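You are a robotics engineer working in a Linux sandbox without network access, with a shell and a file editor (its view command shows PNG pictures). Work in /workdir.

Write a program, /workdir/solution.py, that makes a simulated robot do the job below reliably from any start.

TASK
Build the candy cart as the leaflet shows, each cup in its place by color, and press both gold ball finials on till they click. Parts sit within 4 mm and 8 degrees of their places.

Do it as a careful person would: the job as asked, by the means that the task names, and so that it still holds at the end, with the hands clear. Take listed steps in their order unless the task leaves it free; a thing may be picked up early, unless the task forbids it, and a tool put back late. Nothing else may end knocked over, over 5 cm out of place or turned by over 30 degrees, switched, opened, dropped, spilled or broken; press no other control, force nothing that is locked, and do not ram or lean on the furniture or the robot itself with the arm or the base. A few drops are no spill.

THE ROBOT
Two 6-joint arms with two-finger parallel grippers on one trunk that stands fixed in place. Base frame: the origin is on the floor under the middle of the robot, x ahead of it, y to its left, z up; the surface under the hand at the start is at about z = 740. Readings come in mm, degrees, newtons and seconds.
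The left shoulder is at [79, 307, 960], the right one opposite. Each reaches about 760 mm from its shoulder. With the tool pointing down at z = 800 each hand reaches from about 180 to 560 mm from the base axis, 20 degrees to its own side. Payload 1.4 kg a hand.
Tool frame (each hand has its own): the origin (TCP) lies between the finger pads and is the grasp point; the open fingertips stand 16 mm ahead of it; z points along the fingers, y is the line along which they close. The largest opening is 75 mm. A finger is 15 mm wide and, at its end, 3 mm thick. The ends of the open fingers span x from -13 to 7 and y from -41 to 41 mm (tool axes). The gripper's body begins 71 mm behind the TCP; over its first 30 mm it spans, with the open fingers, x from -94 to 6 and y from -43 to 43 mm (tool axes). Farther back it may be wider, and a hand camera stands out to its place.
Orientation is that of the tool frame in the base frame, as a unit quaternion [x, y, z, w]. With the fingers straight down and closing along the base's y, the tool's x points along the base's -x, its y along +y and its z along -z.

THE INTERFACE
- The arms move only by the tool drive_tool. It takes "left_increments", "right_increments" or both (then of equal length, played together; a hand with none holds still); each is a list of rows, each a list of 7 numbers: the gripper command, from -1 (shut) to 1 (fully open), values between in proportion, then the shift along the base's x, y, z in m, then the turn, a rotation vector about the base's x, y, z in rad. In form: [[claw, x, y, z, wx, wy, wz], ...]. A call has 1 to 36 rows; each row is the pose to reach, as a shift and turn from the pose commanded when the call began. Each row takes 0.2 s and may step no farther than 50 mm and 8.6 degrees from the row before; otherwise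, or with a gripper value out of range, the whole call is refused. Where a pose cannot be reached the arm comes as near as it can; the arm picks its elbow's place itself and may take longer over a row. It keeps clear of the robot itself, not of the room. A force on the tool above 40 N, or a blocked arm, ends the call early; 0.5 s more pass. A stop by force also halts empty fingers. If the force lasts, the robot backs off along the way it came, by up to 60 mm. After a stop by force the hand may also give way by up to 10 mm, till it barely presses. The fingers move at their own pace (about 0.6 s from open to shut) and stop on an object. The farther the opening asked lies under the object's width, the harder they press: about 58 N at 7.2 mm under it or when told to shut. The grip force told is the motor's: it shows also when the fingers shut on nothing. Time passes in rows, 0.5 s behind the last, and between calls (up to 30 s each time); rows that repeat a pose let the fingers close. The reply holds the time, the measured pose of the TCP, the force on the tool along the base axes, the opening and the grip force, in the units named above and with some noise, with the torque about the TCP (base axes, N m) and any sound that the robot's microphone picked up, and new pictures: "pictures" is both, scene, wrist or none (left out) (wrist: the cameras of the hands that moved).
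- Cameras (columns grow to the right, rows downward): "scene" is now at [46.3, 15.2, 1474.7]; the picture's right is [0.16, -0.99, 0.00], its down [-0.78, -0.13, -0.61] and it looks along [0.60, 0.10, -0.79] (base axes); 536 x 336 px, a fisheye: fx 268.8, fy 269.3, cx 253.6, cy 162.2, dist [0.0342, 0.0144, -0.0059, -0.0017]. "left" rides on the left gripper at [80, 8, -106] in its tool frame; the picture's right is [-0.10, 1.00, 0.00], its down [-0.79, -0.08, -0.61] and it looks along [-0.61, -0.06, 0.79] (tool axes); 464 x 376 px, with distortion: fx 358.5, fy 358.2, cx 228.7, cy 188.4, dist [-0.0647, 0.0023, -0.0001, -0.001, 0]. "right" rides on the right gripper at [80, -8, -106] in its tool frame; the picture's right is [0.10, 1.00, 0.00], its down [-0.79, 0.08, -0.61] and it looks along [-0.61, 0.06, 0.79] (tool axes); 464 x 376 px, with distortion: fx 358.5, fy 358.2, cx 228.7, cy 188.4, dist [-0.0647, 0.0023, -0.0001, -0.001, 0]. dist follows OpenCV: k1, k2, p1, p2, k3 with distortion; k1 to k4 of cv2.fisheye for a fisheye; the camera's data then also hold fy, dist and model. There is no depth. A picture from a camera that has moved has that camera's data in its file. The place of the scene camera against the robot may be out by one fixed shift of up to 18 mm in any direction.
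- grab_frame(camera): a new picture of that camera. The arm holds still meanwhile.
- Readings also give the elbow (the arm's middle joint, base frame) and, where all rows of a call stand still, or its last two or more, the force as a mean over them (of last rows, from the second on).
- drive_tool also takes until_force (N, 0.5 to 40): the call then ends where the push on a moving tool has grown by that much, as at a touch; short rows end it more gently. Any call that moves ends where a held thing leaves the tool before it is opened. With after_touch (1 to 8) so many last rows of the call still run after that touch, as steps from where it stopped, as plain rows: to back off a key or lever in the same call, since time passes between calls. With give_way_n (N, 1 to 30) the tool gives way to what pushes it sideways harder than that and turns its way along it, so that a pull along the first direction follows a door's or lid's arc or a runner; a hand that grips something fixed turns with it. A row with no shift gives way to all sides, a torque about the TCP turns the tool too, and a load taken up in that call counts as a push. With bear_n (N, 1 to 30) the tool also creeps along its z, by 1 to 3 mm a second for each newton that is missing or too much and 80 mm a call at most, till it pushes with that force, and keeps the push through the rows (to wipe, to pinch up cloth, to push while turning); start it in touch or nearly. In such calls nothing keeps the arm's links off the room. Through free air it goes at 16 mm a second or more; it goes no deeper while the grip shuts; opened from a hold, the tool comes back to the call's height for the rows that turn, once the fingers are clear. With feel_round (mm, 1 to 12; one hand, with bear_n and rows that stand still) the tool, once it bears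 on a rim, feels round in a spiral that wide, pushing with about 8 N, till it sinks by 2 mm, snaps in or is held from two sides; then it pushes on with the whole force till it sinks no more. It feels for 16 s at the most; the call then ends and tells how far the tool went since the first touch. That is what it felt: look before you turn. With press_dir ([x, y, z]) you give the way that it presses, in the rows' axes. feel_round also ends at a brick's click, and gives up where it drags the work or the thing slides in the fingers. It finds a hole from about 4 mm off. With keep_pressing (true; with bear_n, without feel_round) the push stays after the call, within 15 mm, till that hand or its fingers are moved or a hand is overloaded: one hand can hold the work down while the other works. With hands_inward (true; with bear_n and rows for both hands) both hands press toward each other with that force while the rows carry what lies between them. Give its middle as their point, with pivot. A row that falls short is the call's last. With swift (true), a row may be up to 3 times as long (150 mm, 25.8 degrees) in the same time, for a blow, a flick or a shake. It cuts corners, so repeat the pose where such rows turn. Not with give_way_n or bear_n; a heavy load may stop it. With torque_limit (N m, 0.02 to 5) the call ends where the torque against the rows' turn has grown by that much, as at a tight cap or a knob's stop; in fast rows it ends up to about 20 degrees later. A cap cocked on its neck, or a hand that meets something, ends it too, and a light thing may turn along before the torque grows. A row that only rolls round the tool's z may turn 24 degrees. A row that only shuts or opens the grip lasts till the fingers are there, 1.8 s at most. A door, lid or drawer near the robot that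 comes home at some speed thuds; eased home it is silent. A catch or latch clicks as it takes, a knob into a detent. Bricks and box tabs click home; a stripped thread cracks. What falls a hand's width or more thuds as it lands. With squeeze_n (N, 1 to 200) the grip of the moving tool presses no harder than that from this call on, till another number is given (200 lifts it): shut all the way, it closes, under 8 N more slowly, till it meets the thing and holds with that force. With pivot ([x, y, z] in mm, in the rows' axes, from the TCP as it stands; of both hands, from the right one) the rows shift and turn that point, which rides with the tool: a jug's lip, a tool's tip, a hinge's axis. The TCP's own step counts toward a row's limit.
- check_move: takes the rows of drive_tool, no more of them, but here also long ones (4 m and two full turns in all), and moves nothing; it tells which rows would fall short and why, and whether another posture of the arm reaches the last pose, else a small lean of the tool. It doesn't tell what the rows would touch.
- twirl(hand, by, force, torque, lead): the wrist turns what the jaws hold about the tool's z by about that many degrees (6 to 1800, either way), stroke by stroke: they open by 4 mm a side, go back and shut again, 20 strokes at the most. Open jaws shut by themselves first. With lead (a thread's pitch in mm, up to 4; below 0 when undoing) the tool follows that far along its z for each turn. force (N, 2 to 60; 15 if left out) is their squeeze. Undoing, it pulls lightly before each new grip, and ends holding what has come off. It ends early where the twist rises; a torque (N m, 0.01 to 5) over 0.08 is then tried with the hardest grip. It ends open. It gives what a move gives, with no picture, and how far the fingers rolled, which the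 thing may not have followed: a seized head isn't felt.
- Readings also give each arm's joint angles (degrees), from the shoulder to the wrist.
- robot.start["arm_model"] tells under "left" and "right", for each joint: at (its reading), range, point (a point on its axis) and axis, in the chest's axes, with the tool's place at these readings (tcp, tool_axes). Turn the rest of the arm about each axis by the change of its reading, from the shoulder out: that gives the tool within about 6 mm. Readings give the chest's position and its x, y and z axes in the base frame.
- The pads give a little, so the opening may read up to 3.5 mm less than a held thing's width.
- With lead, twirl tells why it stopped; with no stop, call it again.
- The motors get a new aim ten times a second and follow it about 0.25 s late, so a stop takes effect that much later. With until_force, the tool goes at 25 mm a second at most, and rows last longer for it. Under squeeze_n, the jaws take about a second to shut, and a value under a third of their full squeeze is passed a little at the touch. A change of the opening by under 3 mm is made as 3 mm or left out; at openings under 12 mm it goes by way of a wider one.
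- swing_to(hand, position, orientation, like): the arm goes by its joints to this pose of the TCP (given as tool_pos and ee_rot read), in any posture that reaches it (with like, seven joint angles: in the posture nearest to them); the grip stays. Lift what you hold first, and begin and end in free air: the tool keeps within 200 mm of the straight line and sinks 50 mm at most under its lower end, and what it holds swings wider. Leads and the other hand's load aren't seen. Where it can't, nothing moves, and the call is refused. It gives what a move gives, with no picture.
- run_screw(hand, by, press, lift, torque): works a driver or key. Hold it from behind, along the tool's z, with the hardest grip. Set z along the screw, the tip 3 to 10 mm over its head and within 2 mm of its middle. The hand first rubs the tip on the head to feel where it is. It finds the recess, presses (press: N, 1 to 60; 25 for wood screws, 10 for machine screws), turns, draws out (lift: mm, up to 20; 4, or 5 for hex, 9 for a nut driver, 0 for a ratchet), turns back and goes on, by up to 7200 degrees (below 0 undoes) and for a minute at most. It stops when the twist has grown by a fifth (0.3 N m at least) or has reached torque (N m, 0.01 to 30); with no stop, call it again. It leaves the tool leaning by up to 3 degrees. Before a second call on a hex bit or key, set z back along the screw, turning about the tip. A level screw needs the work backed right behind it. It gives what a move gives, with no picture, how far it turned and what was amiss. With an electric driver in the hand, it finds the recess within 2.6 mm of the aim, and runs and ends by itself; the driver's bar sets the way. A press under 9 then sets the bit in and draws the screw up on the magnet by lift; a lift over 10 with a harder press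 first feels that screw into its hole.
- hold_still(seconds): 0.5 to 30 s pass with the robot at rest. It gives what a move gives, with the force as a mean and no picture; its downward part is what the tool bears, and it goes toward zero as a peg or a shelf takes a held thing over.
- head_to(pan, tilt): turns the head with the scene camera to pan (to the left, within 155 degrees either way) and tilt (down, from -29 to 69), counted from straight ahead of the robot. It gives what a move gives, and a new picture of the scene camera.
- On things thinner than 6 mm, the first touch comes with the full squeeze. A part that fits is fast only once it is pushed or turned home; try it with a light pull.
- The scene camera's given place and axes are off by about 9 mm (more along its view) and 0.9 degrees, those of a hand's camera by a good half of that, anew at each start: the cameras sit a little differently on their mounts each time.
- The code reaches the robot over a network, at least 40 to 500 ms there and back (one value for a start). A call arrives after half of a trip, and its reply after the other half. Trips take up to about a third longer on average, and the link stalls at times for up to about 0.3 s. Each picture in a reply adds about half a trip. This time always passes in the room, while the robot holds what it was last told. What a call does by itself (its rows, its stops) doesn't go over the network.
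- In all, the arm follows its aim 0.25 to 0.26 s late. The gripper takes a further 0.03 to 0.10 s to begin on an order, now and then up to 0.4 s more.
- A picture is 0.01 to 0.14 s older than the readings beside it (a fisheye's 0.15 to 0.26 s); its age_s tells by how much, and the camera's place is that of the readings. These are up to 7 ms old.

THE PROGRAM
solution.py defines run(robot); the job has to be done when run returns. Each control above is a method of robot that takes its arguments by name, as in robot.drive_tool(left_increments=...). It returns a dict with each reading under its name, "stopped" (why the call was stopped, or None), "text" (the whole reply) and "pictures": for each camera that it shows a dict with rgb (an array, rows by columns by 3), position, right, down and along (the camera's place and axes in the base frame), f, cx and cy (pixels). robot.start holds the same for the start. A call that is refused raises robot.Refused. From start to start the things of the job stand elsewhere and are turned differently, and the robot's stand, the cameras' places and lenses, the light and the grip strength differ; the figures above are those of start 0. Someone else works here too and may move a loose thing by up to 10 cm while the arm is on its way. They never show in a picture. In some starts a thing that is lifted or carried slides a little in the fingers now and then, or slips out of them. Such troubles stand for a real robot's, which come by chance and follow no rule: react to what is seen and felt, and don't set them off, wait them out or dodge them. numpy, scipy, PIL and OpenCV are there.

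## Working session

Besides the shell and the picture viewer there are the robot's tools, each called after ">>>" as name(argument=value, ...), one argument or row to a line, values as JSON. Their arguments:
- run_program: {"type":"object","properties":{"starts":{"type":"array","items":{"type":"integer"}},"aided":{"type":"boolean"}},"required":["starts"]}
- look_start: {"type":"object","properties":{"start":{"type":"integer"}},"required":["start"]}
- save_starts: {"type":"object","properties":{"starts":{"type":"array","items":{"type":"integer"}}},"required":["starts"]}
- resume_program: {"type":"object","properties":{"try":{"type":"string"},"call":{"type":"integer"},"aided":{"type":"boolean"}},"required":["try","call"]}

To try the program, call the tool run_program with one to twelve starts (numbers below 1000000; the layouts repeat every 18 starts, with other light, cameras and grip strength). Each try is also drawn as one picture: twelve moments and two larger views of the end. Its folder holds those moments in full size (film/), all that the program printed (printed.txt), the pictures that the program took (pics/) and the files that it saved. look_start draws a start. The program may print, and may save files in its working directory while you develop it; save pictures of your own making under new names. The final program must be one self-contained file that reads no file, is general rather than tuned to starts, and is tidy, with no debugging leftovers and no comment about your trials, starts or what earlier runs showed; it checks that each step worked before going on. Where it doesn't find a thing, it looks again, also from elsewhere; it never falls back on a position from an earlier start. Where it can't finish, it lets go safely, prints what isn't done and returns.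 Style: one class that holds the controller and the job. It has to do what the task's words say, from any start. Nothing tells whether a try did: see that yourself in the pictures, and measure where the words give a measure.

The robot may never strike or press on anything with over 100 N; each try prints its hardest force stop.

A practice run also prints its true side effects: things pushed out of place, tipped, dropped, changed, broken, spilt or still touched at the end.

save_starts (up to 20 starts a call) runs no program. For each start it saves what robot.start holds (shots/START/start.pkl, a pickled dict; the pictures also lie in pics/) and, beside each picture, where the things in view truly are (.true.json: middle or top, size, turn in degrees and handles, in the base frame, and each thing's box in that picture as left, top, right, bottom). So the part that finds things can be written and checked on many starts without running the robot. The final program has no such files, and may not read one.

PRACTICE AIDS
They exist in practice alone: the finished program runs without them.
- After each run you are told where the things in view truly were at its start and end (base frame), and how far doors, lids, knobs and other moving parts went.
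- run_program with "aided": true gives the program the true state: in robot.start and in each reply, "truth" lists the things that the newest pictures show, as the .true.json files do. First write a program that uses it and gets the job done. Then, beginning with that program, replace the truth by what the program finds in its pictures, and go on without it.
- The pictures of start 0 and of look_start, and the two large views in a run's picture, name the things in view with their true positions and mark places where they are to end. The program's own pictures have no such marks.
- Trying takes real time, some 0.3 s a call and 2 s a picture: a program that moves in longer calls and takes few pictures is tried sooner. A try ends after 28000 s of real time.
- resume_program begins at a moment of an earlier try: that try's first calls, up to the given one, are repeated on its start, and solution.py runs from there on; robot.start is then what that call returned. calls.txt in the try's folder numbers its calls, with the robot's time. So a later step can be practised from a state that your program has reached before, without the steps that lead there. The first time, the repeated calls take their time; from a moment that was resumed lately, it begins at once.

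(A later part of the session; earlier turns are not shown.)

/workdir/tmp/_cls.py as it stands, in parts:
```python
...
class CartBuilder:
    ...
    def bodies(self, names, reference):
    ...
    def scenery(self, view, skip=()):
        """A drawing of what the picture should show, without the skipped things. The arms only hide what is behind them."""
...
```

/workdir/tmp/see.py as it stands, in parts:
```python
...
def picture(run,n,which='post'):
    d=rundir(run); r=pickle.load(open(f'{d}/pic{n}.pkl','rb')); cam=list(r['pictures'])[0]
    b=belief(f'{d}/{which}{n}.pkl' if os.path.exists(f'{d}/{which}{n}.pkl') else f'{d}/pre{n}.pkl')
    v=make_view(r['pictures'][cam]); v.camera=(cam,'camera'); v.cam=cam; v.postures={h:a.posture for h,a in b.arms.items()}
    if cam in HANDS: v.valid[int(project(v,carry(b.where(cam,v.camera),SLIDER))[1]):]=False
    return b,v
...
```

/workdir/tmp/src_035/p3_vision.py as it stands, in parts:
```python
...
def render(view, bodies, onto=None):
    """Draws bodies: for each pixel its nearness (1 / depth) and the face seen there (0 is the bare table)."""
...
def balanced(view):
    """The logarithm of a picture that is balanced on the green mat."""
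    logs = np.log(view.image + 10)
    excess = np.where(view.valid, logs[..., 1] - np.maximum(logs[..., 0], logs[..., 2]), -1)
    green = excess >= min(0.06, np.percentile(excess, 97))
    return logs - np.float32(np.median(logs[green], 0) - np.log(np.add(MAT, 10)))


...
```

```bash
cd /workdir; cat src/q4_plan.py
```

```text
    # ------------------------------------------------------------ planning

    def outline(self, hand, postures, opening=None):
        """Balls that enclose an arm at these postures, and its gripper at an opening: their places and their radii."""
        frames = chain(self.mounts(hand), postures)
        parts = [(carry_all(frames[:, link], place[None]), [radius]) for link, place, radius in self.arms[hand].balls]
        if opening is not None:
            places, radii = gripper_balls(round(opening))
            parts.append((carry_all(frames[:, 6], places), radii))
        return np.concatenate([points for points, _ in parts], 1), np.concatenate([radii for _, radii in parts])

    def balls(self, hand):
        points, radii = self.outline(hand, self.arms[hand].posture, self.arms[hand].width)
        return list(zip(points[0], radii))

    def layout(self):
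        """The frames of all things that no hand holds."""
        held = [member for hand in HANDS for member in self.family(hand)]
        return {name: self.where(name) for name in self.things() if name not in held}

    def blocks(self, layout, skip=None):
        return [FLOOR] + [(frame @ place, size) for name, frame in layout.items() if name != skip
                          for place, size in self.nodes[name].kind.blocks]

    def options(self, hand, name, frame, out, layout, play):
        """The cost of each grip at each turn of a thing at a frame, where it is to be taken or left.
        It is higher where the hand would stand much as it stood at a mishap."""
        shape, blocks = self.nodes[name].kind, self.blocks(layout, name)
        stations = grip_stations(shape, frame, out)
        postures, room = self.postures(hand, stations)
        costs = penalty(room.reshape(stations.shape[:3]).min(2)) + [[grip.cost / 2] for grip in shape.grips]
        if name in NAMES["ball"] and frame[2, 3] > TABLE + 100:
            costs += softness(self.mounts(hand), postures[::5]).reshape(costs.shape)
        lifted, higher = clearance(carry(frame, shape.hull) + [[out], [out + 35 * Z]], 0, blocks[1:])
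        costs += penalty(min(lifted, higher) - 2 if self.troubles < 2 else lifted + 3) / 4
        costs += crowding(shape, frame, stations, blocks, play, np.isfinite(costs))
        for tool in self.mishaps[hand]:
            apart = inv(tool) @ stations[:, :, 0]
            costs += 3 * np.exp(5 * np.einsum("...ii", apart) - 20) * (norm(apart[..., :3, 3], axis=2) < 60)
        good = np.isfinite(costs)
        postures = postures.reshape(*costs.shape, 5, 6)[good][:, ::2].reshape(-1, 6)
        sights = np.linspace(carry(frame, [shape.middle]), (stations[good][:, 2] @ self.arms[hand].camera)[:, :3, 3], 20, axis=1)
        costs[good] += 2 * penalty(clearance(sights, 0, KINDS["beam"].blocks)) + 2 * (clearance(sights[:, 2:], 0, blocks) < 2)
        costs[good] += penalty(clearance(*self.outline(hand, postures), blocks).reshape(-1, 3).min(1))
        return costs

    def wide(self):
        """How much wider than a thing the fingers open to take it: less after troubles, since it may lie in a tight place."""
        return max(WIDE - 3 * self.troubles, 6)

    def lift(self, name, layout):
        """The way in which a thing comes free: out of its seat, or upward; aslant if it lies loose under the edge of something."""
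        node, lifts = self.nodes[name], np.vstack([LIFT * Z, at_height(ring(10, count=8), LIFT)])
        for place in LEAFLET.get(name.split()[0], ()):
            if node.parent == place.base and self.offset(name, place)[1] < 5:
                return self.where(place.base)[:3, :3] @ place.out
        room = clearance(carry(layout[name], node.kind.hull) + lifts[:, None], 0, self.blocks(layout, name)[1:])
        return lifts[0 if node.parent or room[0] > 3 else room.argmax()]

    def takes(self, name, layout):
        """The costs for each hand to take a thing, and the packed part that the other hand has to lift for that, if any."""
        near = [other for other in PACKED if other in layout and other not in (name, *self.seats) and gap(layout[other], layout[name])[0] < 100]
        for blocker in [None] + near:
            rest = {other: frame for other, frame in layout.items() if other != blocker}
            costs = {hand: self.options(hand, name, layout[name], self.lift(name, rest), rest, self.wide()) for hand in HANDS}
            for hand in HANDS if blocker else ():
                costs[hand] += self.options(OTHER[hand], blocker, layout[blocker], LIFT * Z, layout, self.wide()).min()
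            if any(np.isfinite(cost).any() for cost in costs.values()):
                break
        return costs, blocker

    def make_way(self, hand, name, costs, number, blocker=None):
        """A way to hold a thing: by the grip of that number, at the turn that costs least."""
        shape = self.nodes[name].kind
        grip, taken = shape.grips[number], shape.turns[costs[number].argmin()]
        return SimpleNamespace(cost=costs[number].min(), hand=hand, name=name, number=number, grip=grip, taken=taken,
                               hold=taken @ grip.frame, turned=SAME, cameras=[hand], blocker=blocker)

    def best_way(self, name, goal, out, layout, hands=HANDS):
        """The best way to bring a thing to a goal in one grip."""
        (costs, blocker), ways = self.takes(name, layout), []
        for hand in hands:
            leave = self.options(hand, name, goal, out, layout, LOOSE) if np.isfinite(costs[hand]).any() else costs[hand]
            both = costs[hand] + leave.min(1, keepdims=True)
            ways.append(self.make_way(hand, name, both, both.min(1).argmin(), blocker))
            ways[-1].turned = self.nodes[name].kind.turns[leave[ways[-1].number].argmin()] @ inv(ways[-1].taken)
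        return min(ways, key=lambda way: way.cost)

    def leaves(self, hand, name, place):
        """The cost of each grip at each turn for leaving a thing at a place."""
        base = self.where(place.base)
        return self.options(hand, name, base @ place.frame, base[:3, :3] @ place.out, self.layout(), LOOSE)

    def suits(self, way, place):
        """Tells whether a thing that is held this way can be left at a place, and turns the way for that."""
        costs = self.leaves(way.hand, way.name, place)[way.number]
        way.turned = self.nodes[way.name].kind.turns[costs.argmin()] @ inv(way.taken)
        return np.isfinite(costs.min())

    def meeting(self, way, hold, onward):
        """The best way for the other hand to take a thing over, with the tool frame at which the giver has to offer it.
        `hold` is the giver's frame on the thing, and `onward` the cost of going on with each grip."""
        giver, taker, shape = way.hand, OTHER[way.hand], self.nodes[way.name].kind
        back, stations = shift(z=-way.grip.depth - HOVER), grip_stations(shape, SAME, 0 * Z)
        gripper = [(tool @ pose(place), [0, 0, 0, 0, max(radius, 2.5)]) for tool in (hold, hold @ back)
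                   for place, radius in zip(*gripper_balls(round(min(way.grip.width + LOOSE, 75))))]
        costs = 2 * crowding(shape, SAME, stations, gripper, self.wide()) + onward[:, None]
        pairs = np.unravel_index(np.argsort(costs + self.random.random(costs.shape), axis=None)[:50], costs.shape)
        offers = np.array([self.stance(giver, *stance) for stance in self.random.uniform(*OFFERS, (1200, 6))])
        postures, room = self.postures(giver, np.stack([offers, offers @ back], 1))
        scene, good = self.blocks(self.layout(), way.name), room.reshape(-1, 2).min(1) > 8
        offers, postures = offers[good], postures[::2][good]
        good = np.minimum(clearance(*self.outline(giver, postures, 75), scene), clearance(carry_all(offers @ inv(hold), shape.hull), 0, scene)) > 25
        offers, postures = offers[good][:300], postures[good][:300]
        reaches, room = self.postures(taker, (offers @ inv(hold))[:, None, None] @ stations[pairs][:, :3:2])
        totals = costs[pairs] + 3 * penalty(room.reshape(len(offers), -1, 2).min(2) - 4) + offers[:, 2, 3:] / 100 - 9
        for k, j in zip(*np.unravel_index(np.argsort(totals, axis=None)[:60], totals.shape)):
            points, radii = self.outline(giver, postures[k])
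            arm = [(pose(point), [0, 0, 0, 0, radius]) for point, radius in zip(points[0], radii)]
            if clearance(*self.outline(taker, reaches.reshape(*totals.shape, 2, 6)[k, j], 75), scene + arm).min() > 25:
                chosen = np.full(costs.shape, np.inf)
                chosen[pairs[0][j], pairs[1][j]] = totals[k, j]
                return self.make_way(taker, way.name, chosen, pairs[0][j]), offers[k]
        return SimpleNamespace(cost=np.inf), None

    def way_to(self, name, place, layout):
        base = layout.get(place.base, SAME)
        return self.best_way(name, base @ place.frame, base[:3, :3] @ place.out, layout)

    def effort(self, name, place, layout):
        """The cost of fitting a part, if need be by setting it down on the way."""
        cost, goal = self.way_to(name, place, layout).cost, layout[place.base] @ place.frame
        if np.isfinite(cost) or name in PACKED:
            return min(cost, DEAD_END)
        take = min(costs.min() for costs in self.takes(name, layout)[0].values())
        leave = min(self.options(hand, name, goal, place.out, layout, LOOSE).min() for hand in HANDS)
        return min(take + DETOUR + leave, DEAD_END)

    def pairing(self, names, seats, layout):
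        """Shares like parts among their seats: the cost, and the pairs (name, seat) in their best order."""
        plans = []
        for order in itertools.permutations(names):
            cost, then = 0, dict(layout)
            for name, place in zip(order, seats):
                cost += self.effort(name, place, then)
                then[name] = then[place.base] @ place.frame
            plans.append((cost, list(zip(order, seats))))
        return min(plans, key=lambda plan: plan[0])

    def site_costs(self, sites, part, seats, cart, layout):
        """What a step of the leaflet would cost in reach, with the deck at each of the sites."""
        shape, names = KINDS[part], NAMES.get(part, [part])
        table = np.full((len(sites), len(names), len(seats)), DEAD_END)
        takes = [self.takes(name, layout)[0] for name in names]
        cap = np.inf if part == "deck" or names[0] in PACKED else DETOUR
        takes = {hand: np.minimum([take[hand].min(1) for take in takes], cap) for hand in HANDS}
        for k, place in enumerate(seats):
            frame = cart.get(place.base, shift(z=TABLE + 66)) @ place.frame
            stations = grip_stations(shape, frame, place.out)
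            snug = crowding(shape, frame, stations, self.blocks(cart), LOOSE)
            for hand, take in takes.items():
                grips, turns = np.nonzero(np.isfinite(snug) & np.isfinite(take).any(0)[:, None])
                if len(grips):
                    postures, room = self.postures(hand, sites[:, None, None] @ stations[grips, turns][:, 2::2])
                    costs = penalty(room.reshape(len(sites), -1, 2).min(2)) + snug[grips, turns]
                    if part == "ball":
                        costs += softness(self.mounts(hand), postures[::2]).reshape(costs.shape)
                    table[:, :, k] = np.minimum(table[:, :, k], (costs[:, None] + take[:, grips]).min(2))
            cart[names[k]] = frame
        return np.minimum(np.einsum("kii->k", table), np.einsum("kii->k", table[:, ::-1]))

    def site_room(self, sites, layout):
        """What it would cost in room to stand the deck at each of the sites, by the time that each part is taken."""
        rims = [carry(place.frame @ pose(part * place.out), KINDS["wheel"].hull) for place in LEAFLET["wheel"] for part in (0, 0.5, 1)]
        bare, wheeled = KINDS["deck"].hull, np.vstack(rims[::3] + [KINDS["deck"].hull])
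        swept, wheeled = [carry_all(sites @ shift(z=TABLE + 66), points[np.unique(np.round(points / 12), axis=0, return_index=True)[1]])
                          for points in (np.vstack(rims + [bare]), wheeled)]
        costs = 3 * penalty(clearance(swept, 0, self.blocks(layout, "deck")[1:]) - 5)
        costs += 3 * penalty(inland(self.table, carry_all(sites, np.array([(x, y, 0) for x in (-90, 90) for y in (-45, 45)]))) - 20)
        columns = [(shift(*layout[name][:2, 3], TABLE) @ turn(Z, heading(layout[name])) @ shift(z=100), [a, b, 100, radius, 0])
                   for part, (a, b, radius) in ROOM.items() for name in NAMES[part] if name in layout]
        return costs + np.interp(clearance(wheeled, 0, columns), (0, 10, 30), (DEAD_END, 4, 0))

    def choose_site(self):
        """The place for the deck from which the arms reach all seats best. None: where it stands."""
        layout, high = self.layout(), shift(z=TABLE + 66)
        here = shift(*layout["deck"][:2, 3]) @ turn(Z, heading(layout["deck"]))
        sites = np.array([here] + [shift(x, y) @ turn(Z, yaw) for x in range(270, 560, 20) for y in range(-140, 200, 20) for yaw in range(0, 360, 15)])
        costs, cart = self.site_room(sites, layout), {}
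        for part, seats in {"deck": [seat(SAME, LIFT)], **LEAFLET}.items():
            alive = np.flatnonzero(costs < costs.min() + 0.8 * DEAD_END)
            costs[np.setdiff1d(np.arange(len(sites)), alive)] = np.inf
            costs[alive] += self.site_costs(sites[alive], part, seats, cart, layout) * ((alive > 0) | (part != "deck"))
        tried = []
        while len(tried) < 16 and np.isfinite(costs.min()) and sum(cost < costs.min() + 8 for cost, _ in tried) < 2:
            site = sites[costs.argmin()]
            costs[(norm(sites[:, :3, 3] - site[:3, 3], axis=1) < 25) & (sites[:, :2, 0] @ site[:2, 0] > 0.9)] = np.inf
            site = None if np.allclose(site, here) else site @ high
            tried.append((self.rehearse(site, layout), site))
        return min(tried, key=lambda pair: pair[0], default=(0, None))[1]

    def rehearse(self, site, layout):
        """The cost of the whole job, with the deck first moved to a site."""
        cost, layout = 0, dict(layout)
        if site is not None:
            cost, layout["deck"] = self.best_way("deck", site, LIFT * Z, layout).cost, site
        for part, seats in LEAFLET.items() if np.isfinite(cost) else ():
            more, pairs = self.pairing(NAMES[part], seats, layout)
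            layout.update({name: layout[place.base] @ place.frame for name, place in pairs})
            cost += more
        return cost

    def load(self, hand):
        """The thing in a hand, or None."""
        return next((name for name in self.things() if self.nodes[name].parent == hand), None)

    def arm_blocks(self, hand, puff):
        """An arm as blocks, taken to be thicker by `puff`."""
        return [(pose(point), [0, 0, 0, 0, radius + puff]) for k, (point, radius) in enumerate(self.balls(hand)) if radius or k % 7 == 0]

    def obstacles(self, hand, puff=10):
        """All that an arm has to keep away from."""
        things = {name: self.where(name) for name in self.things() if name not in self.family(hand)}
        return self.blocks(things) + self.arm_blocks(OTHER[hand], puff)

    def viewpoints(self, hand, point, distances, elevations):
        """Tool frames from which the hand's camera has a free sight of a point, as (cost, azimuth, frame)."""
        sights = np.array(list(itertools.product(range(0, 360, 15), elevations, distances, (0, -40, 40))))
        cameras = np.array([pose(point) @ turn(Z, azimuth) @ turn(Y, down) @ shift(-far) @ turn(X, roll) for azimuth, down, far, roll in sights])
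        tools = cameras @ turn(Y, -66) @ DOWN @ pose(-self.arms[hand].camera[:3, 3])
        postures, room = self.postures(hand, tools)
        costs, arm = penalty(room - 2) + np.abs(sights[:, 2:]) @ (0.005, 0.02), self.arm_blocks(OTHER[hand], 0)
        good = np.isfinite(costs)
        lines = np.linspace([point], cameras[good, :3, 3], 60, axis=1)
        costs[good] += 4 * penalty(self.margins(hand, postures[good], self.obstacles(hand, 25)) - 15)
        costs[good] += 8 * penalty(clearance(lines[:, 15::4], 0, arm)) + 5 * (clearance(lines[:, 2:], 0, self.blocks(self.layout())) < 0)
        return [(costs[k], sights[k, 0], tools[k]) for k in np.argsort(costs) if np.isfinite(costs[k])]

    def margins(self, hand, postures, blocks):
        """How far an arm and its load keep from blocks, and its gripper from its upper arm, at these postures; a cup may not tip, either."""
        arm, name = self.arms[hand], self.load(hand)
        points, radii = self.outline(hand, postures, max(arm.opening, arm.width))
        body = np.flatnonzero(radii)[len(arm.balls):]
        own = norm(points[:, body, None] - points[:, None, :6], axis=3) - radii[body, None] - radii[:6]
        free = np.minimum(clearance(points, radii, blocks), own.min((1, 2)) - 8)
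        if name:
            shape, frames = self.nodes[name].kind, chain(self.mounts(hand), postures)[:, 6] @ self.where(name, hand)
            free = np.minimum(free, clearance(carry_all(frames, shape.hull), 0, blocks))
            free[(frames[:, 2, 2] < np.cos(np.radians(shape.tips))) & self.ways[hand].upright] = -FAR
        return free

    def route(self, hand, goal, margin):
        """Postures that lead to a goal and keep a margin from everything, or None."""
        arm, blocks = self.arms[hand], self.obstacles(hand)
        line, vias = chain(self.mounts(hand), np.linspace(arm.posture, goal, 5))[:, 6], []
        for tool, up, back, tip in itertools.product(line, (0, 25, 60, 110, 170), (0, 60, 140), (0, 18, 40)):
            outward = unit([*(tool[:2, 3] - arm.foot[:2]), 0])
            vias.append(pose(tool[:3, 3] + up * Z - back * outward) @ turn(np.cross(outward, Z), tip) @ pose(rotation=tool[:3, :3]))
        vias += [shift(x, y, 10) @ tool for tool in line[::4] for x, y in ring(40, count=6)]
        vias, room = self.postures(hand, vias + list(line[::4] @ shift(z=-30)))
        vias, at_ends = vias[room > 2], self.margins(hand, np.array([arm.posture, goal]), blocks)

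        def clear(postures):
            away = norm(chain(self.mounts(hand), postures)[:, 6, None, :3, 3] - line[::4, :3, 3], axis=2)
            return self.margins(hand, postures, blocks) > np.minimum((np.minimum(at_ends, 12) - 2 + away / 5).min(1), margin)

        stops = np.vstack([arm.posture, goal, vias[clear(vias)] if len(vias) else vias])
        lengths = norm((stops[:, None] - stops) * [1, 1, 1, 0.6, 0.5, 0.3], axis=2) + 5
        checked = set()
        while len(checked) < 400:
            before, path = dijkstra(lengths, indices=0, return_predecessors=True)[1], [1]
            if before[1] < 0:
                break
            while path[0]:
                path.insert(0, before[path[0]])
            for a, b in zip(path, path[1:]):
                if (a, b) not in checked and not clear(np.array(self.divide(hand, stops[[a, b]], 12, 3))).all():
                    lengths[a, b] = lengths[b, a] = np.inf
                checked.add((a, b))
            if np.isfinite(lengths[path[:-1], path[1:]]).all():
                return stops[path[1:]]
        return None

    def go(self, hand, tool):
        """Takes the tool to a frame, round whatever is in the way."""
        (goal,), (room,) = self.postures(hand, tool)
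        for margin in (25, 12, 6) if room > 0 else ():
            path = self.route(hand, goal, margin)
            if path is not None:
                self.expect(not self.follow(hand, np.repeat(path, 2, axis=0))["halted"], f"the {hand} arm was held up")
                return
        self.expect(False, f"the {hand} arm has no free way")
```

```bash
cd /workdir; cat src/q5_hand.py
```

```text
    # ------------------------------------------------------------ taking and leaving

    def expect(self, condition, trouble):
        if not condition:
            raise RuntimeError(trouble)

    def spot(self, hand, name):
        """Looks at a thing that the hand is about to take."""
        if self.look(hand, name) == [False]:
            self.lost[name] = self.where(name)
        self.expect(name not in self.lost, f"the {name} isn't where it was")
        self.expect(not self.recheck(), f"something near the {name} has moved")
        return self.where(name)

    def take(self, way):
        """Grips a thing and lifts it free, or takes it over from the other hand."""
        hand, name, grip, node = way.hand, way.name, way.grip, self.nodes[way.name]
        giver = self.ways.get(node.parent)
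        if way.blocker:
            self.take(self.best_way(way.blocker, self.where(way.blocker), LIFT * Z, self.layout(), [OTHER[hand]]))
        if not giver:
            self.make_room(hand)
        self.set_fingers(hand, grip.width + self.wide())
        self.go(hand, self.where(name) @ way.hold @ shift(z=-grip.depth - HOVER))
        self.loosen(name, self.flat_doubt(self.where(name), 0.5, 0.3))
        tool = self.spot(hand, name) @ way.hold
        self.glide(hand, tool @ shift(z=-grip.depth - 3), 6)
        self.nudge(hand, tool @ shift(z=-grip.depth - 3), (0, 0, 8), tool[:3, 2], 1.2)
        tool = self.spot(hand, name) @ way.hold
        self.glide(hand, tool, 4, 0)
        self.nudge(hand, tool, (0, 0, 8), tool[:3, 2], 0.7)
        if grip.sink:
            self.glide(hand, tool @ shift(z=grip.sink + 0.5), 2, 0)
        self.set_fingers(hand, 0, node.kind.squeeze)
        if not self.holds(way):
            self.lost[name] = self.where(name)
            self.draw_back(way, self.wide())
        self.expect(name not in self.lost, f"the fingers missed the {name}")
        self.ways[hand], way.upright = way, self.where(name)[2, 2] > 0.97
        if giver:
            way.origin = giver.origin
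            self.leave(giver, hand)
        else:
            lift = self.lift(name, self.layout())
            way.origin = seat(self.where(name, node.parent), 11 if node.parent else 0, base=node.parent, span=1)
            self.hand_to(name, hand)
            self.loosen(name, spread(0.5, 0.8) + self.leeway(name) / 16)
            self.glide(hand, pose(lift) @ self.where(hand), 5)
        self.check_hold(way)
        self.centre(way)
        self.look(hand, name)

    def holds(self, way):
        return max(way.grip.width - 4, 0.7) < self.arms[way.hand].width < way.grip.width + 2

    def check_hold(self, way):
        self.expect(self.holds(way), f"the {way.name} slipped out of the fingers")

    def centre(self, way):
        """Takes in that the fingers hold a thing between them, and flat if it has flat faces."""
        step = step_between(SAME, self.where(way.name, way.hand) @ way.hold)
        flat = self.nodes[way.name].kind.flat and not way.grip.sink
        frame = moved(SAME, step * [1, 0, 1, 1 - flat, 1, 1 - flat]) @ inv(way.hold)
        noise = spread((50, 0.15, 50), (0.3, 30, 0.3) if flat else 30)
        self.correct(way.name, way.hand, frame, adjoint(way.hold) @ noise @ adjoint(way.hold).T)

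    def aim(self, way, place, out=0.0, aside=SAME):
        """The tool frame that holds a thing so far out of its seat."""
        return self.where(place.base) @ pose(out * place.way) @ place.frame @ aside @ way.turned @ self.where(way.hand, way.name)

    def swing(self, way, place, start, size, phase):
        """Bears the thing lightly on what is before it, and swings it ever wider, so that it drops in as it passes the mouth."""
        goals, hand = [], way.hand
        for part in np.linspace(0, 1, 33):
            across, along, twist = size * min(0.3 + 1.5 * part, 1) * np.sin(np.pi * part * np.array([8, 5, 3]) + phase * np.arange(3))
            aside = shift(0.5 * along, across) @ turn(Z, 0.35 * twist)
            if len(self.nodes[way.name].kind.turns) > 2:
                angle, radius = (1260 * part, 1.2 * size * part) if phase % 2 else (270 * part, across)
                aside = pose(carry(aligning(Z, place.way) @ turn(Z, angle + 57 * phase), radius * X))
            goals.append(self.aim(way, place, start - min(12 * part, 2.5), aside))
        push = -1.3 * self.where(place.base)[:3, :3] @ place.way
        self.glide(hand, goals, 10, 0, self.strain(hand, self.where(way.name, hand)[:3, 3], push))

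    def advance(self, way, place, out):
        """Moves the thing straight on to so far out of its seat, and tells how far out its hindmost end has stayed."""
        self.glide(way.hand, self.aim(way, place, min(out, self.offset(way.name, place)[0] - 0.5)), 2.5, 0)
        if not place.way[2] or len(way.cameras) > 1:
            self.review(way, place, 3)
        slant = place.span * abs(place.way @ self.where(way.name, place.base)[:3, :3] @ place.length)
        return self.offset(way.name, place)[0] + slant * (place.span > 20)

    def nearest_turn(self, name, place):
        """Of the turns that leave a thing unchanged, the one that brings it nearest to its seat's frame."""
        turns = self.nodes[name].kind.turns
        return turns[np.einsum("kij,ij->k", (self.where(name, place.base) @ turns)[:, :3, :3], place.frame[:3, :3]).argmax()]

    def offset(self, name, place):
        """How far a thing is out of its seat along its way in and across it, and by how many degrees it is turned."""
        frame = self.where(name, place.base) @ self.nearest_turn(name, place)
        miss, twist = frame[:3, 3] - place.frame[:3, 3], np.degrees(turn_vector(inv(place.frame) @ frame))
        return miss @ place.way, norm(np.cross(miss, place.way)), norm(twist * self.nodes[name].kind.shows)

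    def anchor(self, name, place):
        """Takes in that a thing has gone into its seat, which leaves it little play."""
        noise = spread(0.5 + 1.5 * np.abs(place.way), 2 + 90 * (1 - self.nodes[name].kind.shows))
        if self.nodes[name].parent in HANDS:
            self.loosen(name, self.leeway(name) / 16)
        self.correct(name, place.base, place.frame @ inv(self.nearest_turn(name, place)), noise)

    def sway(self, names, kept):
        """Takes in that the parts with tabs, and the canopy, can move only within the play of their seats."""
        for name in names:
            part = name.split()[0]
            if part in SWAY:
                place = LEAFLET[part][self.seats[name]]
                self.relax(name, place.frame @ inv(self.nearest_turn(name, place)), SWAY[part], kept)

    def review(self, way, place, slide):
        """Looks at the thing in the hand and at its base, after a touch that may have moved either."""
        self.check_hold(way)
        self.loosen("deck", self.flat_doubt(self.where("deck"), slide, slide / 2))
        self.loosen(way.name, spread(0.3, 0.5))
        self.sway(self.seats, 0.8)
        self.centre(way)
        for camera in way.cameras:
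            self.look(camera, place.base, way.name)
        if way.name == "canopy" and place.base == "deck":
            a, b = sorted((carry(self.where(name, "deck"), (0, 0, 124)) for name in NAMES["upright"]), key=lambda dowel: dowel[0])
            place.frame = shift(*(a + b)[:2] / 2, place.frame[2, 3]) @ aligning(X, (b - a) * [1, 1, 0])
        return self.offset(way.name, place)

    def view_from_side(self, hand, frame, side=0, steep=False):
        """Takes the hand to where it looks at a frame across its x axis, if it can; from the robot's left if `side` is 1."""
        def cost(view):
            across = np.cos(np.radians(view[1] - heading(frame)))
            return view[0] + 2 * across ** 2 + (-3 if steep else 2) * view[2][2, 2] ** 2 + side * np.sin(np.radians(view[1]))

        for _, _, tool in sorted(self.viewpoints(hand, frame[:3, 3], (240, 280, 330, 380), (10, 20, 30, 45, 60)), key=cost)[:3]:
            with contextlib.suppress(RuntimeError):
                self.go(hand, tool)
                return True
        return False

    def watch(self, way, place, side):
        """Brings the free hand to where it sees the seat from the side. The canopy is best seen together with the deck."""
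        hand, high = OTHER[way.hand], way.name == "canopy"
        if not self.load(hand):
            self.set_fingers(hand, 75)
            mouth = self.where(place.base) @ pose(place.way * (-55 if high else place.depth + 5)) @ place.frame
            if self.view_from_side(hand, mouth, side, high and side >= 0):
                way.cameras = [way.hand, hand]

    def line_up(self, way, place):
        """Holds the thing just before the mouth of its seat."""
        hand, out = way.hand, self.where(place.base)[:3, :3] @ place.way
        self.glide(hand, self.aim(way, place, place.depth + 3), 4)
        for _ in range(2):
            far = self.review(way, place, 0.5)[1] > 2
            self.nudge(hand, self.aim(way, place, place.depth + 2.2), self.where(way.name, hand)[:3, 3], out, place.play, place.span)
            if not far:
                break

    def push_home(self, way, place):
        """Pushes a thing into its seat, and jiggles it where it catches. Tells whether it is in far enough to be let go."""
        if any(self.advance(way, place, max(place.depth - deep, -2)) > place.depth - enough for deep, enough in ((4, 1.2), (9, 3))):
            return False
        if way.name in NAMES["ball"]:
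            return self.review(way, place, 1.5)[1] < 3.5 and self.press(way, place)
        for size in (0, 0, 1.5, 1.5):
            out = self.offset(way.name, place)[0]
            if out > 1.2:
                if size:
                    self.swing(way, place, out, size, 0)
                self.advance(way, place, -2)
        out, aside, _ = self.review(way, place, 1.5)
        return out < max(2.2, 0.4 * place.depth * place.way[2]) and aside < 3.5

    def insert(self, way, place):
        """Brings the thing in the hand into its seat. If it doesn't go in at once, the other hand's camera helps."""
        hand, name, place = way.hand, way.name, copy.copy(place)
        self.go(hand, self.aim(way, place, place.depth + 10))
        self.loosen(name, self.leeway(name) / 16)
        self.review(way, place, 0.5)
        if self.recheck():
            self.go(hand, self.aim(way, place, place.depth + 10))
        for attempt, size in enumerate(SWINGS):
            if attempt in (0 if name == "canopy" else 2, 6, 9):
                self.watch(way, place, {6: -2, 9: 2}.get(attempt, 0))
                self.review(way, place, 0.5)
            self.line_up(way, place)
            if size:
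                self.swing(way, place, place.depth + 1.5, size, attempt)
            if self.push_home(way, place):
                return self.anchor(name, place)
            back = place.depth + 4 - self.offset(name, place)[0]
            self.glide(hand, pose(back * self.where(place.base)[:3, :3] @ place.way) @ self.where(hand), 4, 0)
        self.expect(False, f"the {name} won't go in")

    def press(self, way, place):
        """Presses the thing in the hand straight down, harder and harder, till it clicks.
        A command far beyond the tool counts as a blocked arm if a call ends there, so the hardest pushes ease off within their call."""
        hand, arm, self.heard = way.hand, self.arms[way.hand], ""
        point, start, rest = self.where(way.name, hand)[:3, 3], self.where(hand), arm.posture + arm.sag
        for force in range(3, 40, 3):
            slopes = self.slopes(hand, point)
            aim = rest - np.degrees(force * slopes[2] / STIFFNESS)
            rows = [*np.linspace(arm.aim, aim, 9)[1:], aim]
            if gap(*chain(arm.mounts, [aim, arm.posture])[:, 6])[0] > 85:
                rows += [aim, *np.linspace(aim, arm.aim, 7)[1:]]
            halted, now = self.send(hand, rows)["halted"], self.where(hand)
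            if any(sound in self.heard for sound in ("snap", "click")):
                self.clicked.add(way.name)
            if halted or way.name in self.clicked or force > 5 and self.offset(way.name, place)[0] > 5.5:
                break
            miss = np.r_[(carry(start, point) - carry(now, point)) * [1, 1, 0], turn_vector(start @ inv(now))]
            rest = rest + 0.6 * np.degrees(np.linalg.solve(slopes, miss))
        self.send(hand, np.linspace(arm.aim, arm.posture + arm.sag, 6)[1:])
        return way.name in self.clicked

    def draw_back(self, way, play):
        self.set_fingers(way.hand, way.grip.width + play)
        self.glide(way.hand, self.where(way.hand) @ shift(z=-way.grip.depth - HOVER), 5, 0)

    def leave(self, way, base):
        """Lets go of a thing, and draws the hand back."""
        self.follow(way.hand, [self.arms[way.hand].posture], learn=0)
        self.hand_to(way.name, base)
        del self.ways[way.hand]
        self.draw_back(way, LOOSE)
        self.loosen("deck", self.flat_doubt(self.where("deck"), 1, 0.5))
        self.loosen(way.name, wobble(self.nodes[way.name].kind, 1, self.nodes[way.name].kind.settles))

    def put(self, way, place):
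        """Leaves the thing in the hand in a seat or on the table, and looks whether it stays there."""
        hand, name = way.hand, way.name
        self.make_room(hand)
        if place.base:
            self.insert(way, place)
        else:
            self.go(hand, self.aim(way, place, LIFT))
            self.check_hold(way)
            self.look(hand, name)
            self.glide(hand, self.aim(way, place, -1.5), 3, 0)
        self.leave(way, place.base)
        if not place.base:
            self.lay(name, place.frame @ way.turned, 3, 2)
        if not any([self.look(camera, *filter(None, (place.base, name)))[-1] for camera in way.cameras]):
            self.lost[name] = self.where(name)

    def make_room(self, hand):
        other = OTHER[hand]
        if gap(self.where(other), self.stance(other, *PARK))[0] > 30:
            self.park(other)
```

```bash
cd /workdir; cat src/q6_job.py
```

```text
    # ------------------------------------------------------------ the steps

    def sits(self, name, place):
        out, aside, turned = self.offset(name, place)
        return self.nodes[name].parent == place.base and abs(out) < 3 and aside < 4.5 and turned < 7

    def next_seats(self):
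        """The first step of the leaflet that isn't done: its kind of part, the parts left, and their seats."""
        for part, seats in LEAFLET.items():
            for name, (k, place) in itertools.product(NAMES[part], enumerate(seats)):
                if name not in self.seats and name not in self.lost and self.sits(name, place) and (part != "ball" or name in self.clicked):
                    self.seats[name] = k
                    self.sway([name], 0.3)
            names = [name for name in NAMES[part] if name not in self.seats]
            if names:
                return part, names, [place for k, place in enumerate(seats) if k not in map(self.seats.get, NAMES[part])]
        return None, [], []

    def fit_part(self, name, place):
        self.nodes[name].kind = KINDS[name.split()[0]]
        way = self.way_to(name, place, self.layout())
        if np.isfinite(way.cost):
            self.take(way)
        elif self.move_nearer(name, place):
            return
        else:
            way = self.juggle(name, place)
        self.put(way, place)
        self.expect(name in self.lost or self.sits(name, place), f"the {name} doesn't sit right")

    def free_spots(self, name):
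        """Places on free parts of the table for a thing that is turned as it is now."""
        frame, shape = self.where(name), self.nodes[name].kind
        spots = self.random.uniform((220, -360, 0), (600, 360, 0), (1500, 3))
        rims = spots[:, None] + at_height(np.vstack([ring(part * (shape.radius + 15), count=12) for part in (0, 0.5, 1)]), TABLE + 10)
        room = np.minimum(clearance(rims, 0, self.blocks(self.layout(), name)[1:]), inland(self.table, rims) - 20)
        centred = pose(-carry(frame, shape.middle) * [1, 1, 0] + (TABLE - carry(frame, shape.mesh.points)[:, 2].min()) * Z) @ frame
        return [seat(pose(spot) @ turn(Z, self.random.uniform(0, 360)) @ centred, 0, base=None) for spot in spots[room > 12][:200]]

    def move_nearer(self, name, place):
        """Sets a part down where an arm can take it to its seat, or a pin at least to a hole. Tells whether that was possible."""
        layout, plans, pin = self.layout(), [], name in NAMES["pin"]
        if all(np.isinf(costs).all() for costs in self.takes(name, layout)[0].values()):
            return False
        lies = self.nodes[name].parent is None and not (pin and layout[name][2, 2] > 0.9)
        for spot in PIN_HOLES * pin + self.free_spots(name) * lies:
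            if sum(cost < DETOUR for cost, _, _ in plans) < 5:
                onward = self.way_to(name, place, {**layout, name: layout.get(spot.base, SAME) @ spot.frame}).cost
                way = self.way_to(name, spot, layout) if np.isfinite(onward) else SimpleNamespace(cost=np.inf)
                plans.append((way.cost + onward, way, spot))
        cost, way, spot = min(plans, key=lambda plan: plan[0], default=(np.inf, None, None))
        if np.isinf(cost):
            return pin and lies and place.base == "deck" and self.move_nearer(name, PIN_HOLES[0])
        self.take(way)
        self.put(way, spot)
        return True

    def juggle(self, name, place):
        """Takes a part in any grip that it allows, and passes it from hand to hand till one can fit it. Returns that hand's way."""
        shape = self.nodes[name].kind = KINDS[name.split()[0]].awkward
        direct = {hand: self.leaves(hand, name, place).min(1) for hand in HANDS}
        onward = {hand: np.minimum(direct[hand], [2 * DETOUR + grip.cost for grip in shape.grips]) for hand in HANDS}
        costs, blocker = self.takes(name, self.layout())
        ways = [self.make_way(hand, name, costs[hand], number, blocker) for hand in HANDS for number in range(len(shape.grips))]
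        ways.sort(key=lambda way: way.cost + min(direct[way.hand][way.number], DETOUR) + 2 * self.random.random())
        best, least = None, np.inf
        for way in ways[:10] if np.isfinite([cost.min() for cost in direct.values()]).any() and not blocker else ():
            cost = way.cost + direct[way.hand][way.number]
            if way.cost + DETOUR + 3 < min(cost, least):
                cost = min(cost, way.cost + DETOUR + self.meeting(way, way.hold, onward[OTHER[way.hand]])[0].cost)
            if cost < least:
                best, least = way, cost
        if not best:
            self.lost[name] = self.where(name)
        self.expect(best, f"no arm can fit the {name}")
        self.take(best)
        for _ in range(4):
            if self.suits(best, place):
                return best
            way, offer = self.meeting(best, self.where(best.hand, name), onward[OTHER[best.hand]])
            self.expect(np.isfinite(way.cost), f"the {name} can't be handed over")
            self.make_room(best.hand)
            self.go(best.hand, offer)
            self.look(best.hand, name)
            self.take(way)
            best = way
        self.expect(False, f"no grip suits the {name}")

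    def move_deck(self):
        """Stands the bare deck where the arms can reach all its seats."""
        site = self.choose_site()
        if site is not None:
            way = self.best_way("deck", site, LIFT * Z, self.layout())
            self.expect(np.isfinite(way.cost), "no arm can move the deck")
            self.take(way)
            self.put(way, seat(site, 0, base=None))
        self.sited = True

    def set_down(self, way):
        """Puts the thing in a hand back, or else on a free part of the table."""
        way.cameras, spots = [way.hand], self.free_spots(way.name)[:40]
        spots.insert(0 if self.troubles < 4 else len(spots), way.origin)
        spot = next((spot for spot in spots if self.suits(way, spot)), None)
        self.expect(spot, f"there is no room to set the {way.name} down")
        self.put(way, spot)

    def tidy_up(self):
        """Sets down what the hands still hold, and searches for what is lost."""
        for hand, way in list(self.ways.items()):
            self.set_fingers(hand, 0, self.nodes[way.name].kind.squeeze)
            if not self.holds(way):
                self.lost[way.name] = self.where(way.name)
                self.leave(way, None)
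                self.park(hand)
                self.lay(way.name, AWAY)
        for way in list(self.ways.values())[::-1]:
            self.set_down(way)
        for name in list(self.lost):
            self.search(name)

    def inspect(self):
        """Looks at the finished cart from its sides, and tells whether a part has to be fitted again."""
        verdicts = {name: [] for name in self.seats}
        for side, hand in enumerate(HANDS):
            self.make_room(hand)
            self.set_fingers(hand, 75)
            if self.view_from_side(hand, self.where("deck") @ shift(z=50), 1 - 2 * side):
                self.look(hand, "deck")
                for name in self.shown(self.latest):
                    verdicts.get(name, []).append(name not in self.doubted)
        self.lost.update({name: self.where(name) for name, seen in verdicts.items() if seen and not any(seen)})
        self.tidy_up()
        self.seats = {name: k for name, k in self.seats.items() if self.sits(name, LEAFLET[name.split()[0]][k])}
        return self.next_seats()[0] is not None

    def step(self):
        """Does the next thing that is to be done, and tells whether there was one."""
        if "deck" not in self.nodes:
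            self.survey()
        self.tidy_up()
        part, names, seats = self.next_seats()
        if not self.sited:
            self.move_deck()
        elif part:
            self.fit_part(*self.pairing(names, seats, self.layout())[1][0])
        else:
            return self.inspect()
        return True

    def build(self):
        """Works till the cart stands or the troubles don't end; then frees the hands, and tells what is left."""
        most = 0
        while self.troubles < 10:
            try:
                if not self.step():
                    break
                self.next_seats()
            except (RuntimeError, self.robot.Refused) as trouble:
                print(trouble)
                for hand in HANDS:
                    self.mishaps[hand].append(self.where(hand))
            self.troubles = 0 if len(self.seats) > most else self.troubles + 1
            most = max(most, len(self.seats))
        for hand in sorted(HANDS, key=lambda hand: hand not in self.ways) * 2:
            with contextlib.suppress(RuntimeError, self.robot.Refused):
                if hand in self.ways:
                    self.set_down(self.ways[hand])
                self.park(hand)
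        left = [name for names in NAMES.values() for name in names if name not in self.seats]
        print("Not fitted: " + ", ".join(left) if left else "The cart is built.")
```

```bash
cd /workdir/tmp; cat cups.py; cat see.py | head -50; cat fall.py | head -40
```

```text
from see import *
import re,time
cases=[]
for d in sorted(glob.glob('/workdir/runs/0[23]*')):
    if d.split('/')[-1]<'027' or not os.path.exists(d+'/dbg.txt'): continue
    for l in open(d+'/dbg.txt'):
        m=re.match(r'\[(\d+)\] \*\* put (teal|orange|purple) (\w) deck',l)
        if m and os.path.exists(f'{d}/pre{m[1]}.pkl'): cases.append((d.split('/')[-1],int(m[1]),m[2]))
def run(variant,tilt):
    out=[]
    for r,n,name in cases:
        b,v=picture(r,n,'pre'); place=LEAFLET[name][0]
        if tilt: b.loosen(name,adjoint(shift(z=17))@spread(0,(tilt,tilt,0))@adjoint(shift(z=17)).T)
        b.observe(v,'deck',b.leeway('deck')); s=b.match(v,name); b.observe(v,name,b.leeway(name)); out.append((*b.offset(name,place),s.score,s.count))
    out=np.array(out); print(variant,tilt,len(out),'mean',out.mean(0).round(2).tolist(),'sd',out.std(0).round(2).tolist(),'minscore %.2f'%out[:,3].min())
    for k in np.argsort(-out[:,2])[:5]: print('   ',cases[k],out[k].round(2).tolist())
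if __name__=='__main__':
    run('ring',0); run('ring',6)
    for c in ('teal','orange','purple'):
        m=KINDS[c].mesh; m.patches[-1]=m.patches[-2]
    run('noring',0); run('noring',6)
"""see.py run n[:name,name][@crop] ... -> /tmp/see.png : pictures of a run with the belief after each drawn in"""
from dev import *
def belief(path):
    b=CartBuilder.__new__(CartBuilder); b.mishaps={h:[] for h in HANDS}; b.__dict__.update(pickle.load(open(path,'rb')))
    for n,x in b.nodes.items(): x.kind=KINDS[n.split()[0]] if x.kind else None
    return b
def rundir(r): return glob.glob(f'/workdir/runs/{r}*')[0]
def picture(run,n,which='post'):
    d=rundir(run); r=pickle.load(open(f'{d}/pic{n}.pkl','rb')); cam=list(r['pictures'])[0]
    b=belief(f'{d}/{which}{n}.pkl' if os.path.exists(f'{d}/{which}{n}.pkl') else f'{d}/pre{n}.pkl')
    v=make_view(r['pictures'][cam]); v.camera=(cam,'camera'); v.cam=cam; v.postures={h:a.posture for h,a in b.arms.items()}
    if cam in HANDS: v.valid[int(project(v,carry(b.where(cam,v.camera),SLIDER))[1]):]=False
    return b,v
if __name__=='__main__':
    ims=[]
    for a in sys.argv[2:]:
        a,_,crop=a.partition('@'); n,_,names=a.partition(':')
        b,v=picture(sys.argv[1],int(n)); names=names.replace('_',' ').split(',') if names else b.shown(v)
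        if names==['none']: im=np.ascontiguousarray(bright(v.image)[...,::-1]); im=im if v.cam=='scene' else np.ascontiguousarray(im[::-1,::-1])
        else: im=overlay(v,b.bodies(names,v.camera),b.scenery(v,names),sc=3 if crop else 1,crop=int(crop) if crop else None,text=n,spacing=4)
        s=min(1,620/max(im.shape[:2])); ims.append(cv2.resize(im,None,fx=s,fy=s,interpolation=cv2.INTER_AREA))
    grid(ims,'/tmp/see.png',min(len(ims),3 if max(i.shape[1] for i in ims)<500 else 2))
"""fall.py run name last_ck n1 n2 ... : search for a fallen thing in these pictures"""
from see import *
def views_of(run,ns):
    vs=[]
    for n in ns: b,v=picture(run,n,'pre'); vs.append(v)
    return b,vs
if __name__=='__main__':
    run,name=sys.argv[1],sys.argv[2].replace('_',' '); a,z=map(int,sys.argv[3:5])
    ns=sorted(n for n in (int(f.split('pic')[-1][:-4]) for f in glob.glob(rundir(run)+'/pic*.pkl')) if a<=n<=z)
    b,vs=views_of(run,ns); last=b.lost.get(name); print(ns,last[:3,3])
    T=tumble
    def tumble(*a):
        t=time.time(); r=T(*a); print('tumble',round(time.time()-t,1),[f'{s:.2f}' for s,_ in r]); return r
    import see,dev; dev.tumble=tumble
    R=b.rate
    def rate(n,v):
        r=R(n,v); F=b.where(n); print(f'  {r[0]:.2f}',F[:3,3].round(),F[:3,1].round(2),F[:3,2].round(2)); return r
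    b.rate=rate; t=time.time()
    print(b.find(name,vs,around(last),0.38,True),b.where(name),time.time()-t)
    ims=[overlay(v,b.bodies([name],v.camera),b.scenery(v,[name]),sc=3,crop=70,text=str(n),spacing=4) for n,v in zip(ns,b.recall(vs))]
    grid([cv2.resize(i,None,fx=400/max(i.shape),fy=400/max(i.shape),interpolation=cv2.INTER_AREA) for i in ims[:4]],'/tmp/see.png',4)
```

```bash
cd /workdir/tmp; cat > c4.py <<'EOF'
from cups import *
acc={c:{'out':[], 'in':[], 'candy':[]} for c in ('teal','orange','purple')}
for r,n,name in cases:
    if r[:3]<'034': continue
    b,v=picture(r,n,'post')
    behind=b.scenery(v,[name]); d=render(v,b.bodies([name],v.camera),behind); f=d.face-d.firsts[0]
    tones=np.exp(balanced(v))-10
    for key,(lo,hi) in {'out':(1,33),'in':(33,65),'candy':(65,66)}.items():
        m=cv2.erode(np.uint8((f>=lo)&(f<hi)&v.valid),np.ones((3,3)))>0
        if m.sum()>20: acc[name][key].append(np.r_[np.median(tones[m],0),np.median(d.colours[d.face[m]],0)])
for c in acc:
    for k,x in acc[c].items():
        if x: print(c,k,len(x),np.median(x,0).round(),np.std(x,0)[:3].round())
EOF
OMP_NUM_THREADS=1 timeout 500 python3 c4.py
```

```text
teal out 23 [26. 57. 51. 20. 51. 48.] [ 7. 14. 13.]
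teal in 23 [18. 44. 42. 32. 81. 76.] [ 8. 10.  9.]
teal candy 23 [ 95.  94.  87. 180. 182. 174.] [18. 18. 18.]
orange out 23 [85. 42. 15. 76. 45. 18.] [15.  7.  4.]
orange in 23 [ 56.  28.   9. 123.  73.  28.] [12.  8.  4.]
orange candy 23 [ 87.  71.  27. 165. 140.  55.] [23. 19.  7.]
purple out 23 [40. 24. 44. 43. 29. 55.] [8. 5. 7.]
purple in 23 [20. 10. 25. 68. 47. 88.] [7. 5. 8.]
purple candy 23 [ 82.  55.  62. 165. 115. 133.] [25. 17. 21.]
```

```bash
cd /workdir/tmp; OMP_NUM_THREADS=1 timeout 560 python3 c3.py "[(1,1),(1.5,0.8),(1.7,0.8),(2,0.8)]"; cat surv.py | head -40
```

```text
1 1 perched 0.52 12.0 {'teal': '0.69 min 0.60 tilt 1.1 max 1.8 mat 0.68', 'orange': '0.56 min 0.39 tilt 1.2 max 5.5 mat 0.68', 'purple': '0.67 min 0.53 tilt 0.9 max 2.0 mat 0.68'}
1.5 0.8 perched 0.55 12.0 {'teal': '0.71 min 0.60 tilt 1.1 max 1.8 mat 0.70', 'orange': '0.58 min 0.41 tilt 1.1 max 5.2 mat 0.69', 'purple': '0.67 min 0.55 tilt 0.9 max 2.1 mat 0.69'}
1.7 0.8 perched 0.59 12.0 {'teal': '0.71 min 0.60 tilt 1.1 max 1.8 mat 0.70', 'orange': '0.60 min 0.45 tilt 0.9 max 4.1 mat 0.69', 'purple': '0.67 min 0.56 tilt 0.9 max 1.9 mat 0.69'}
2 0.8 perched 0.67 12.0 {'teal': '0.72 min 0.59 tilt 1.1 max 1.8 mat 0.68', 'orange': '0.62 min 0.51 tilt 0.8 max 2.2 mat 0.68', 'purple': '0.67 min 0.58 tilt 0.9 max 1.9 mat 0.68'}
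from dev import *
def slog(s): return load(f'01[67]_start{s}/..//01[67]_start{s}/')
def slog(s): return pickle.load(open(glob.glob(f'/workdir/runs/01[67]_start{s}/log.pkl')[0],'rb'))
def truth(st,log):
    T={}
    for r in [st]+log:
        for t in r.get('truth',[]): T[(t['name'],tuple(np.round(np.array(t['centre'])/6)))]=t
    L=[]
    for t in T.values():
        if not any(u['name']==t['name'] and norm(np.subtract(u['centre'],t['centre']))<8 for u in L): L.append(t)
    G=lambda n:[t for t in L if n in t['name']]
    F=lambda t,z,dx=0,dy=0:shift(*t['centre'][:2],z)@turn(Z,t['yaw']+dy)@shift(dx)
    W={}
    w=np.mean([t['centre'] for t in G('cart wheel')],0); W['rack']=shift(w[0],w[1],758)
    W['deck']=F(G('deck')[0],806,23); W['canopy']=F(G('canopy')[0],757.3); W['stand']=F(G('chalk')[0],758); W['cradle']=F(G('cart handle')[0],740)
    for c in('teal','orange','purple'): W[c]=F(G(c+' candy')[0],740)
    for k,t in enumerate(G('axle pin')): W[f'pin {k+1}']=F(t,740) if t['centre'][2]>750 else F(t,746.4)@turn(Y,90)@shift(z=-14.5)
    for k,t in enumerate(G('finial')): W[f'ball {k+1}']=F(t,740)
    return W
class Replay:
    def __init__(s,st,log): s.start=st; s.log=log; s.k=0
    def grab_frame(s,camera): return s.log[s.k]
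FLAT=lambda mm,deg:spread((mm,mm,0.1),(0.05,0.05,deg))
Q=turn(Z,-90)
RACKED={'wheel 1':('rack',shift(0,52,33)@Q),'wheel 2':('rack',shift(0,-52,33)@Q),'rail 1':('rack',shift(60)@Q),'rail 2':('rack',shift(120)@Q),'upright 1':('rack',shift(185,45)@Q),'upright 2':('rack',shift(185,-45)@Q),'board':('stand',SAME),'handle':('cradle',shift(z=21))}
def populate(b,W,mm=8,deg=2,noise=1):
    for n,T in W.items(): b.add(n,None,moved(T,noise*np.random.randn(6)*[mm,mm,0,0,0,deg/57]*.7),FLAT(mm,deg),KINDS[n.split()[0]])
    for n,(p,T) in RACKED.items(): b.add(n,p,T,spread(.7,(1,13 if 'wheel' in n else .5,.5)),KINDS[n.split()[0]])
if __name__=='__main__':
  CL={}
  for s in map(int,sys.argv[1:]):
    st,log=slog(s); W=truth(st,log); R=Replay(st,log); b=CartBuilder(R); np.random.seed(s); populate(b,W); t=time.time(); ims=[]; views=[]
    def rep(v,n,r,search): print(f'{n}:{r.score:.2f}/{r.count}/{r.strain:.0f}/s{search:.0f}',end=' ')
    if len(sys.argv)==2: b.report=rep
    for R.k,r in enumerate(log):
        b.note(r); c=list(r['pictures'])[0]; v=b.snap(c); v.cam=c
        for n in ([c] if c in HANDS else [])+b.shown(v): b.observe(v,n)
        d=b.scenery(v); col=np.zeros(d.face.shape,int); 
        base=np.vstack([[MAT]]+[m.colours for m,_ in b.bodies(list(dict.fromkeys(d.names)),v.camera)]); owners=np.array(['mat']+d.names)[np.searchsorted(d.firsts,np.arange(len(base)),'right')]
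        pat=d.patches[d.face].astype(np.float32); inner=(cv2.erode(pat,np.ones((3,3)))==cv2.dilate(pat,np.ones((3,3))))&v.valid&(d.near<1/170)
```

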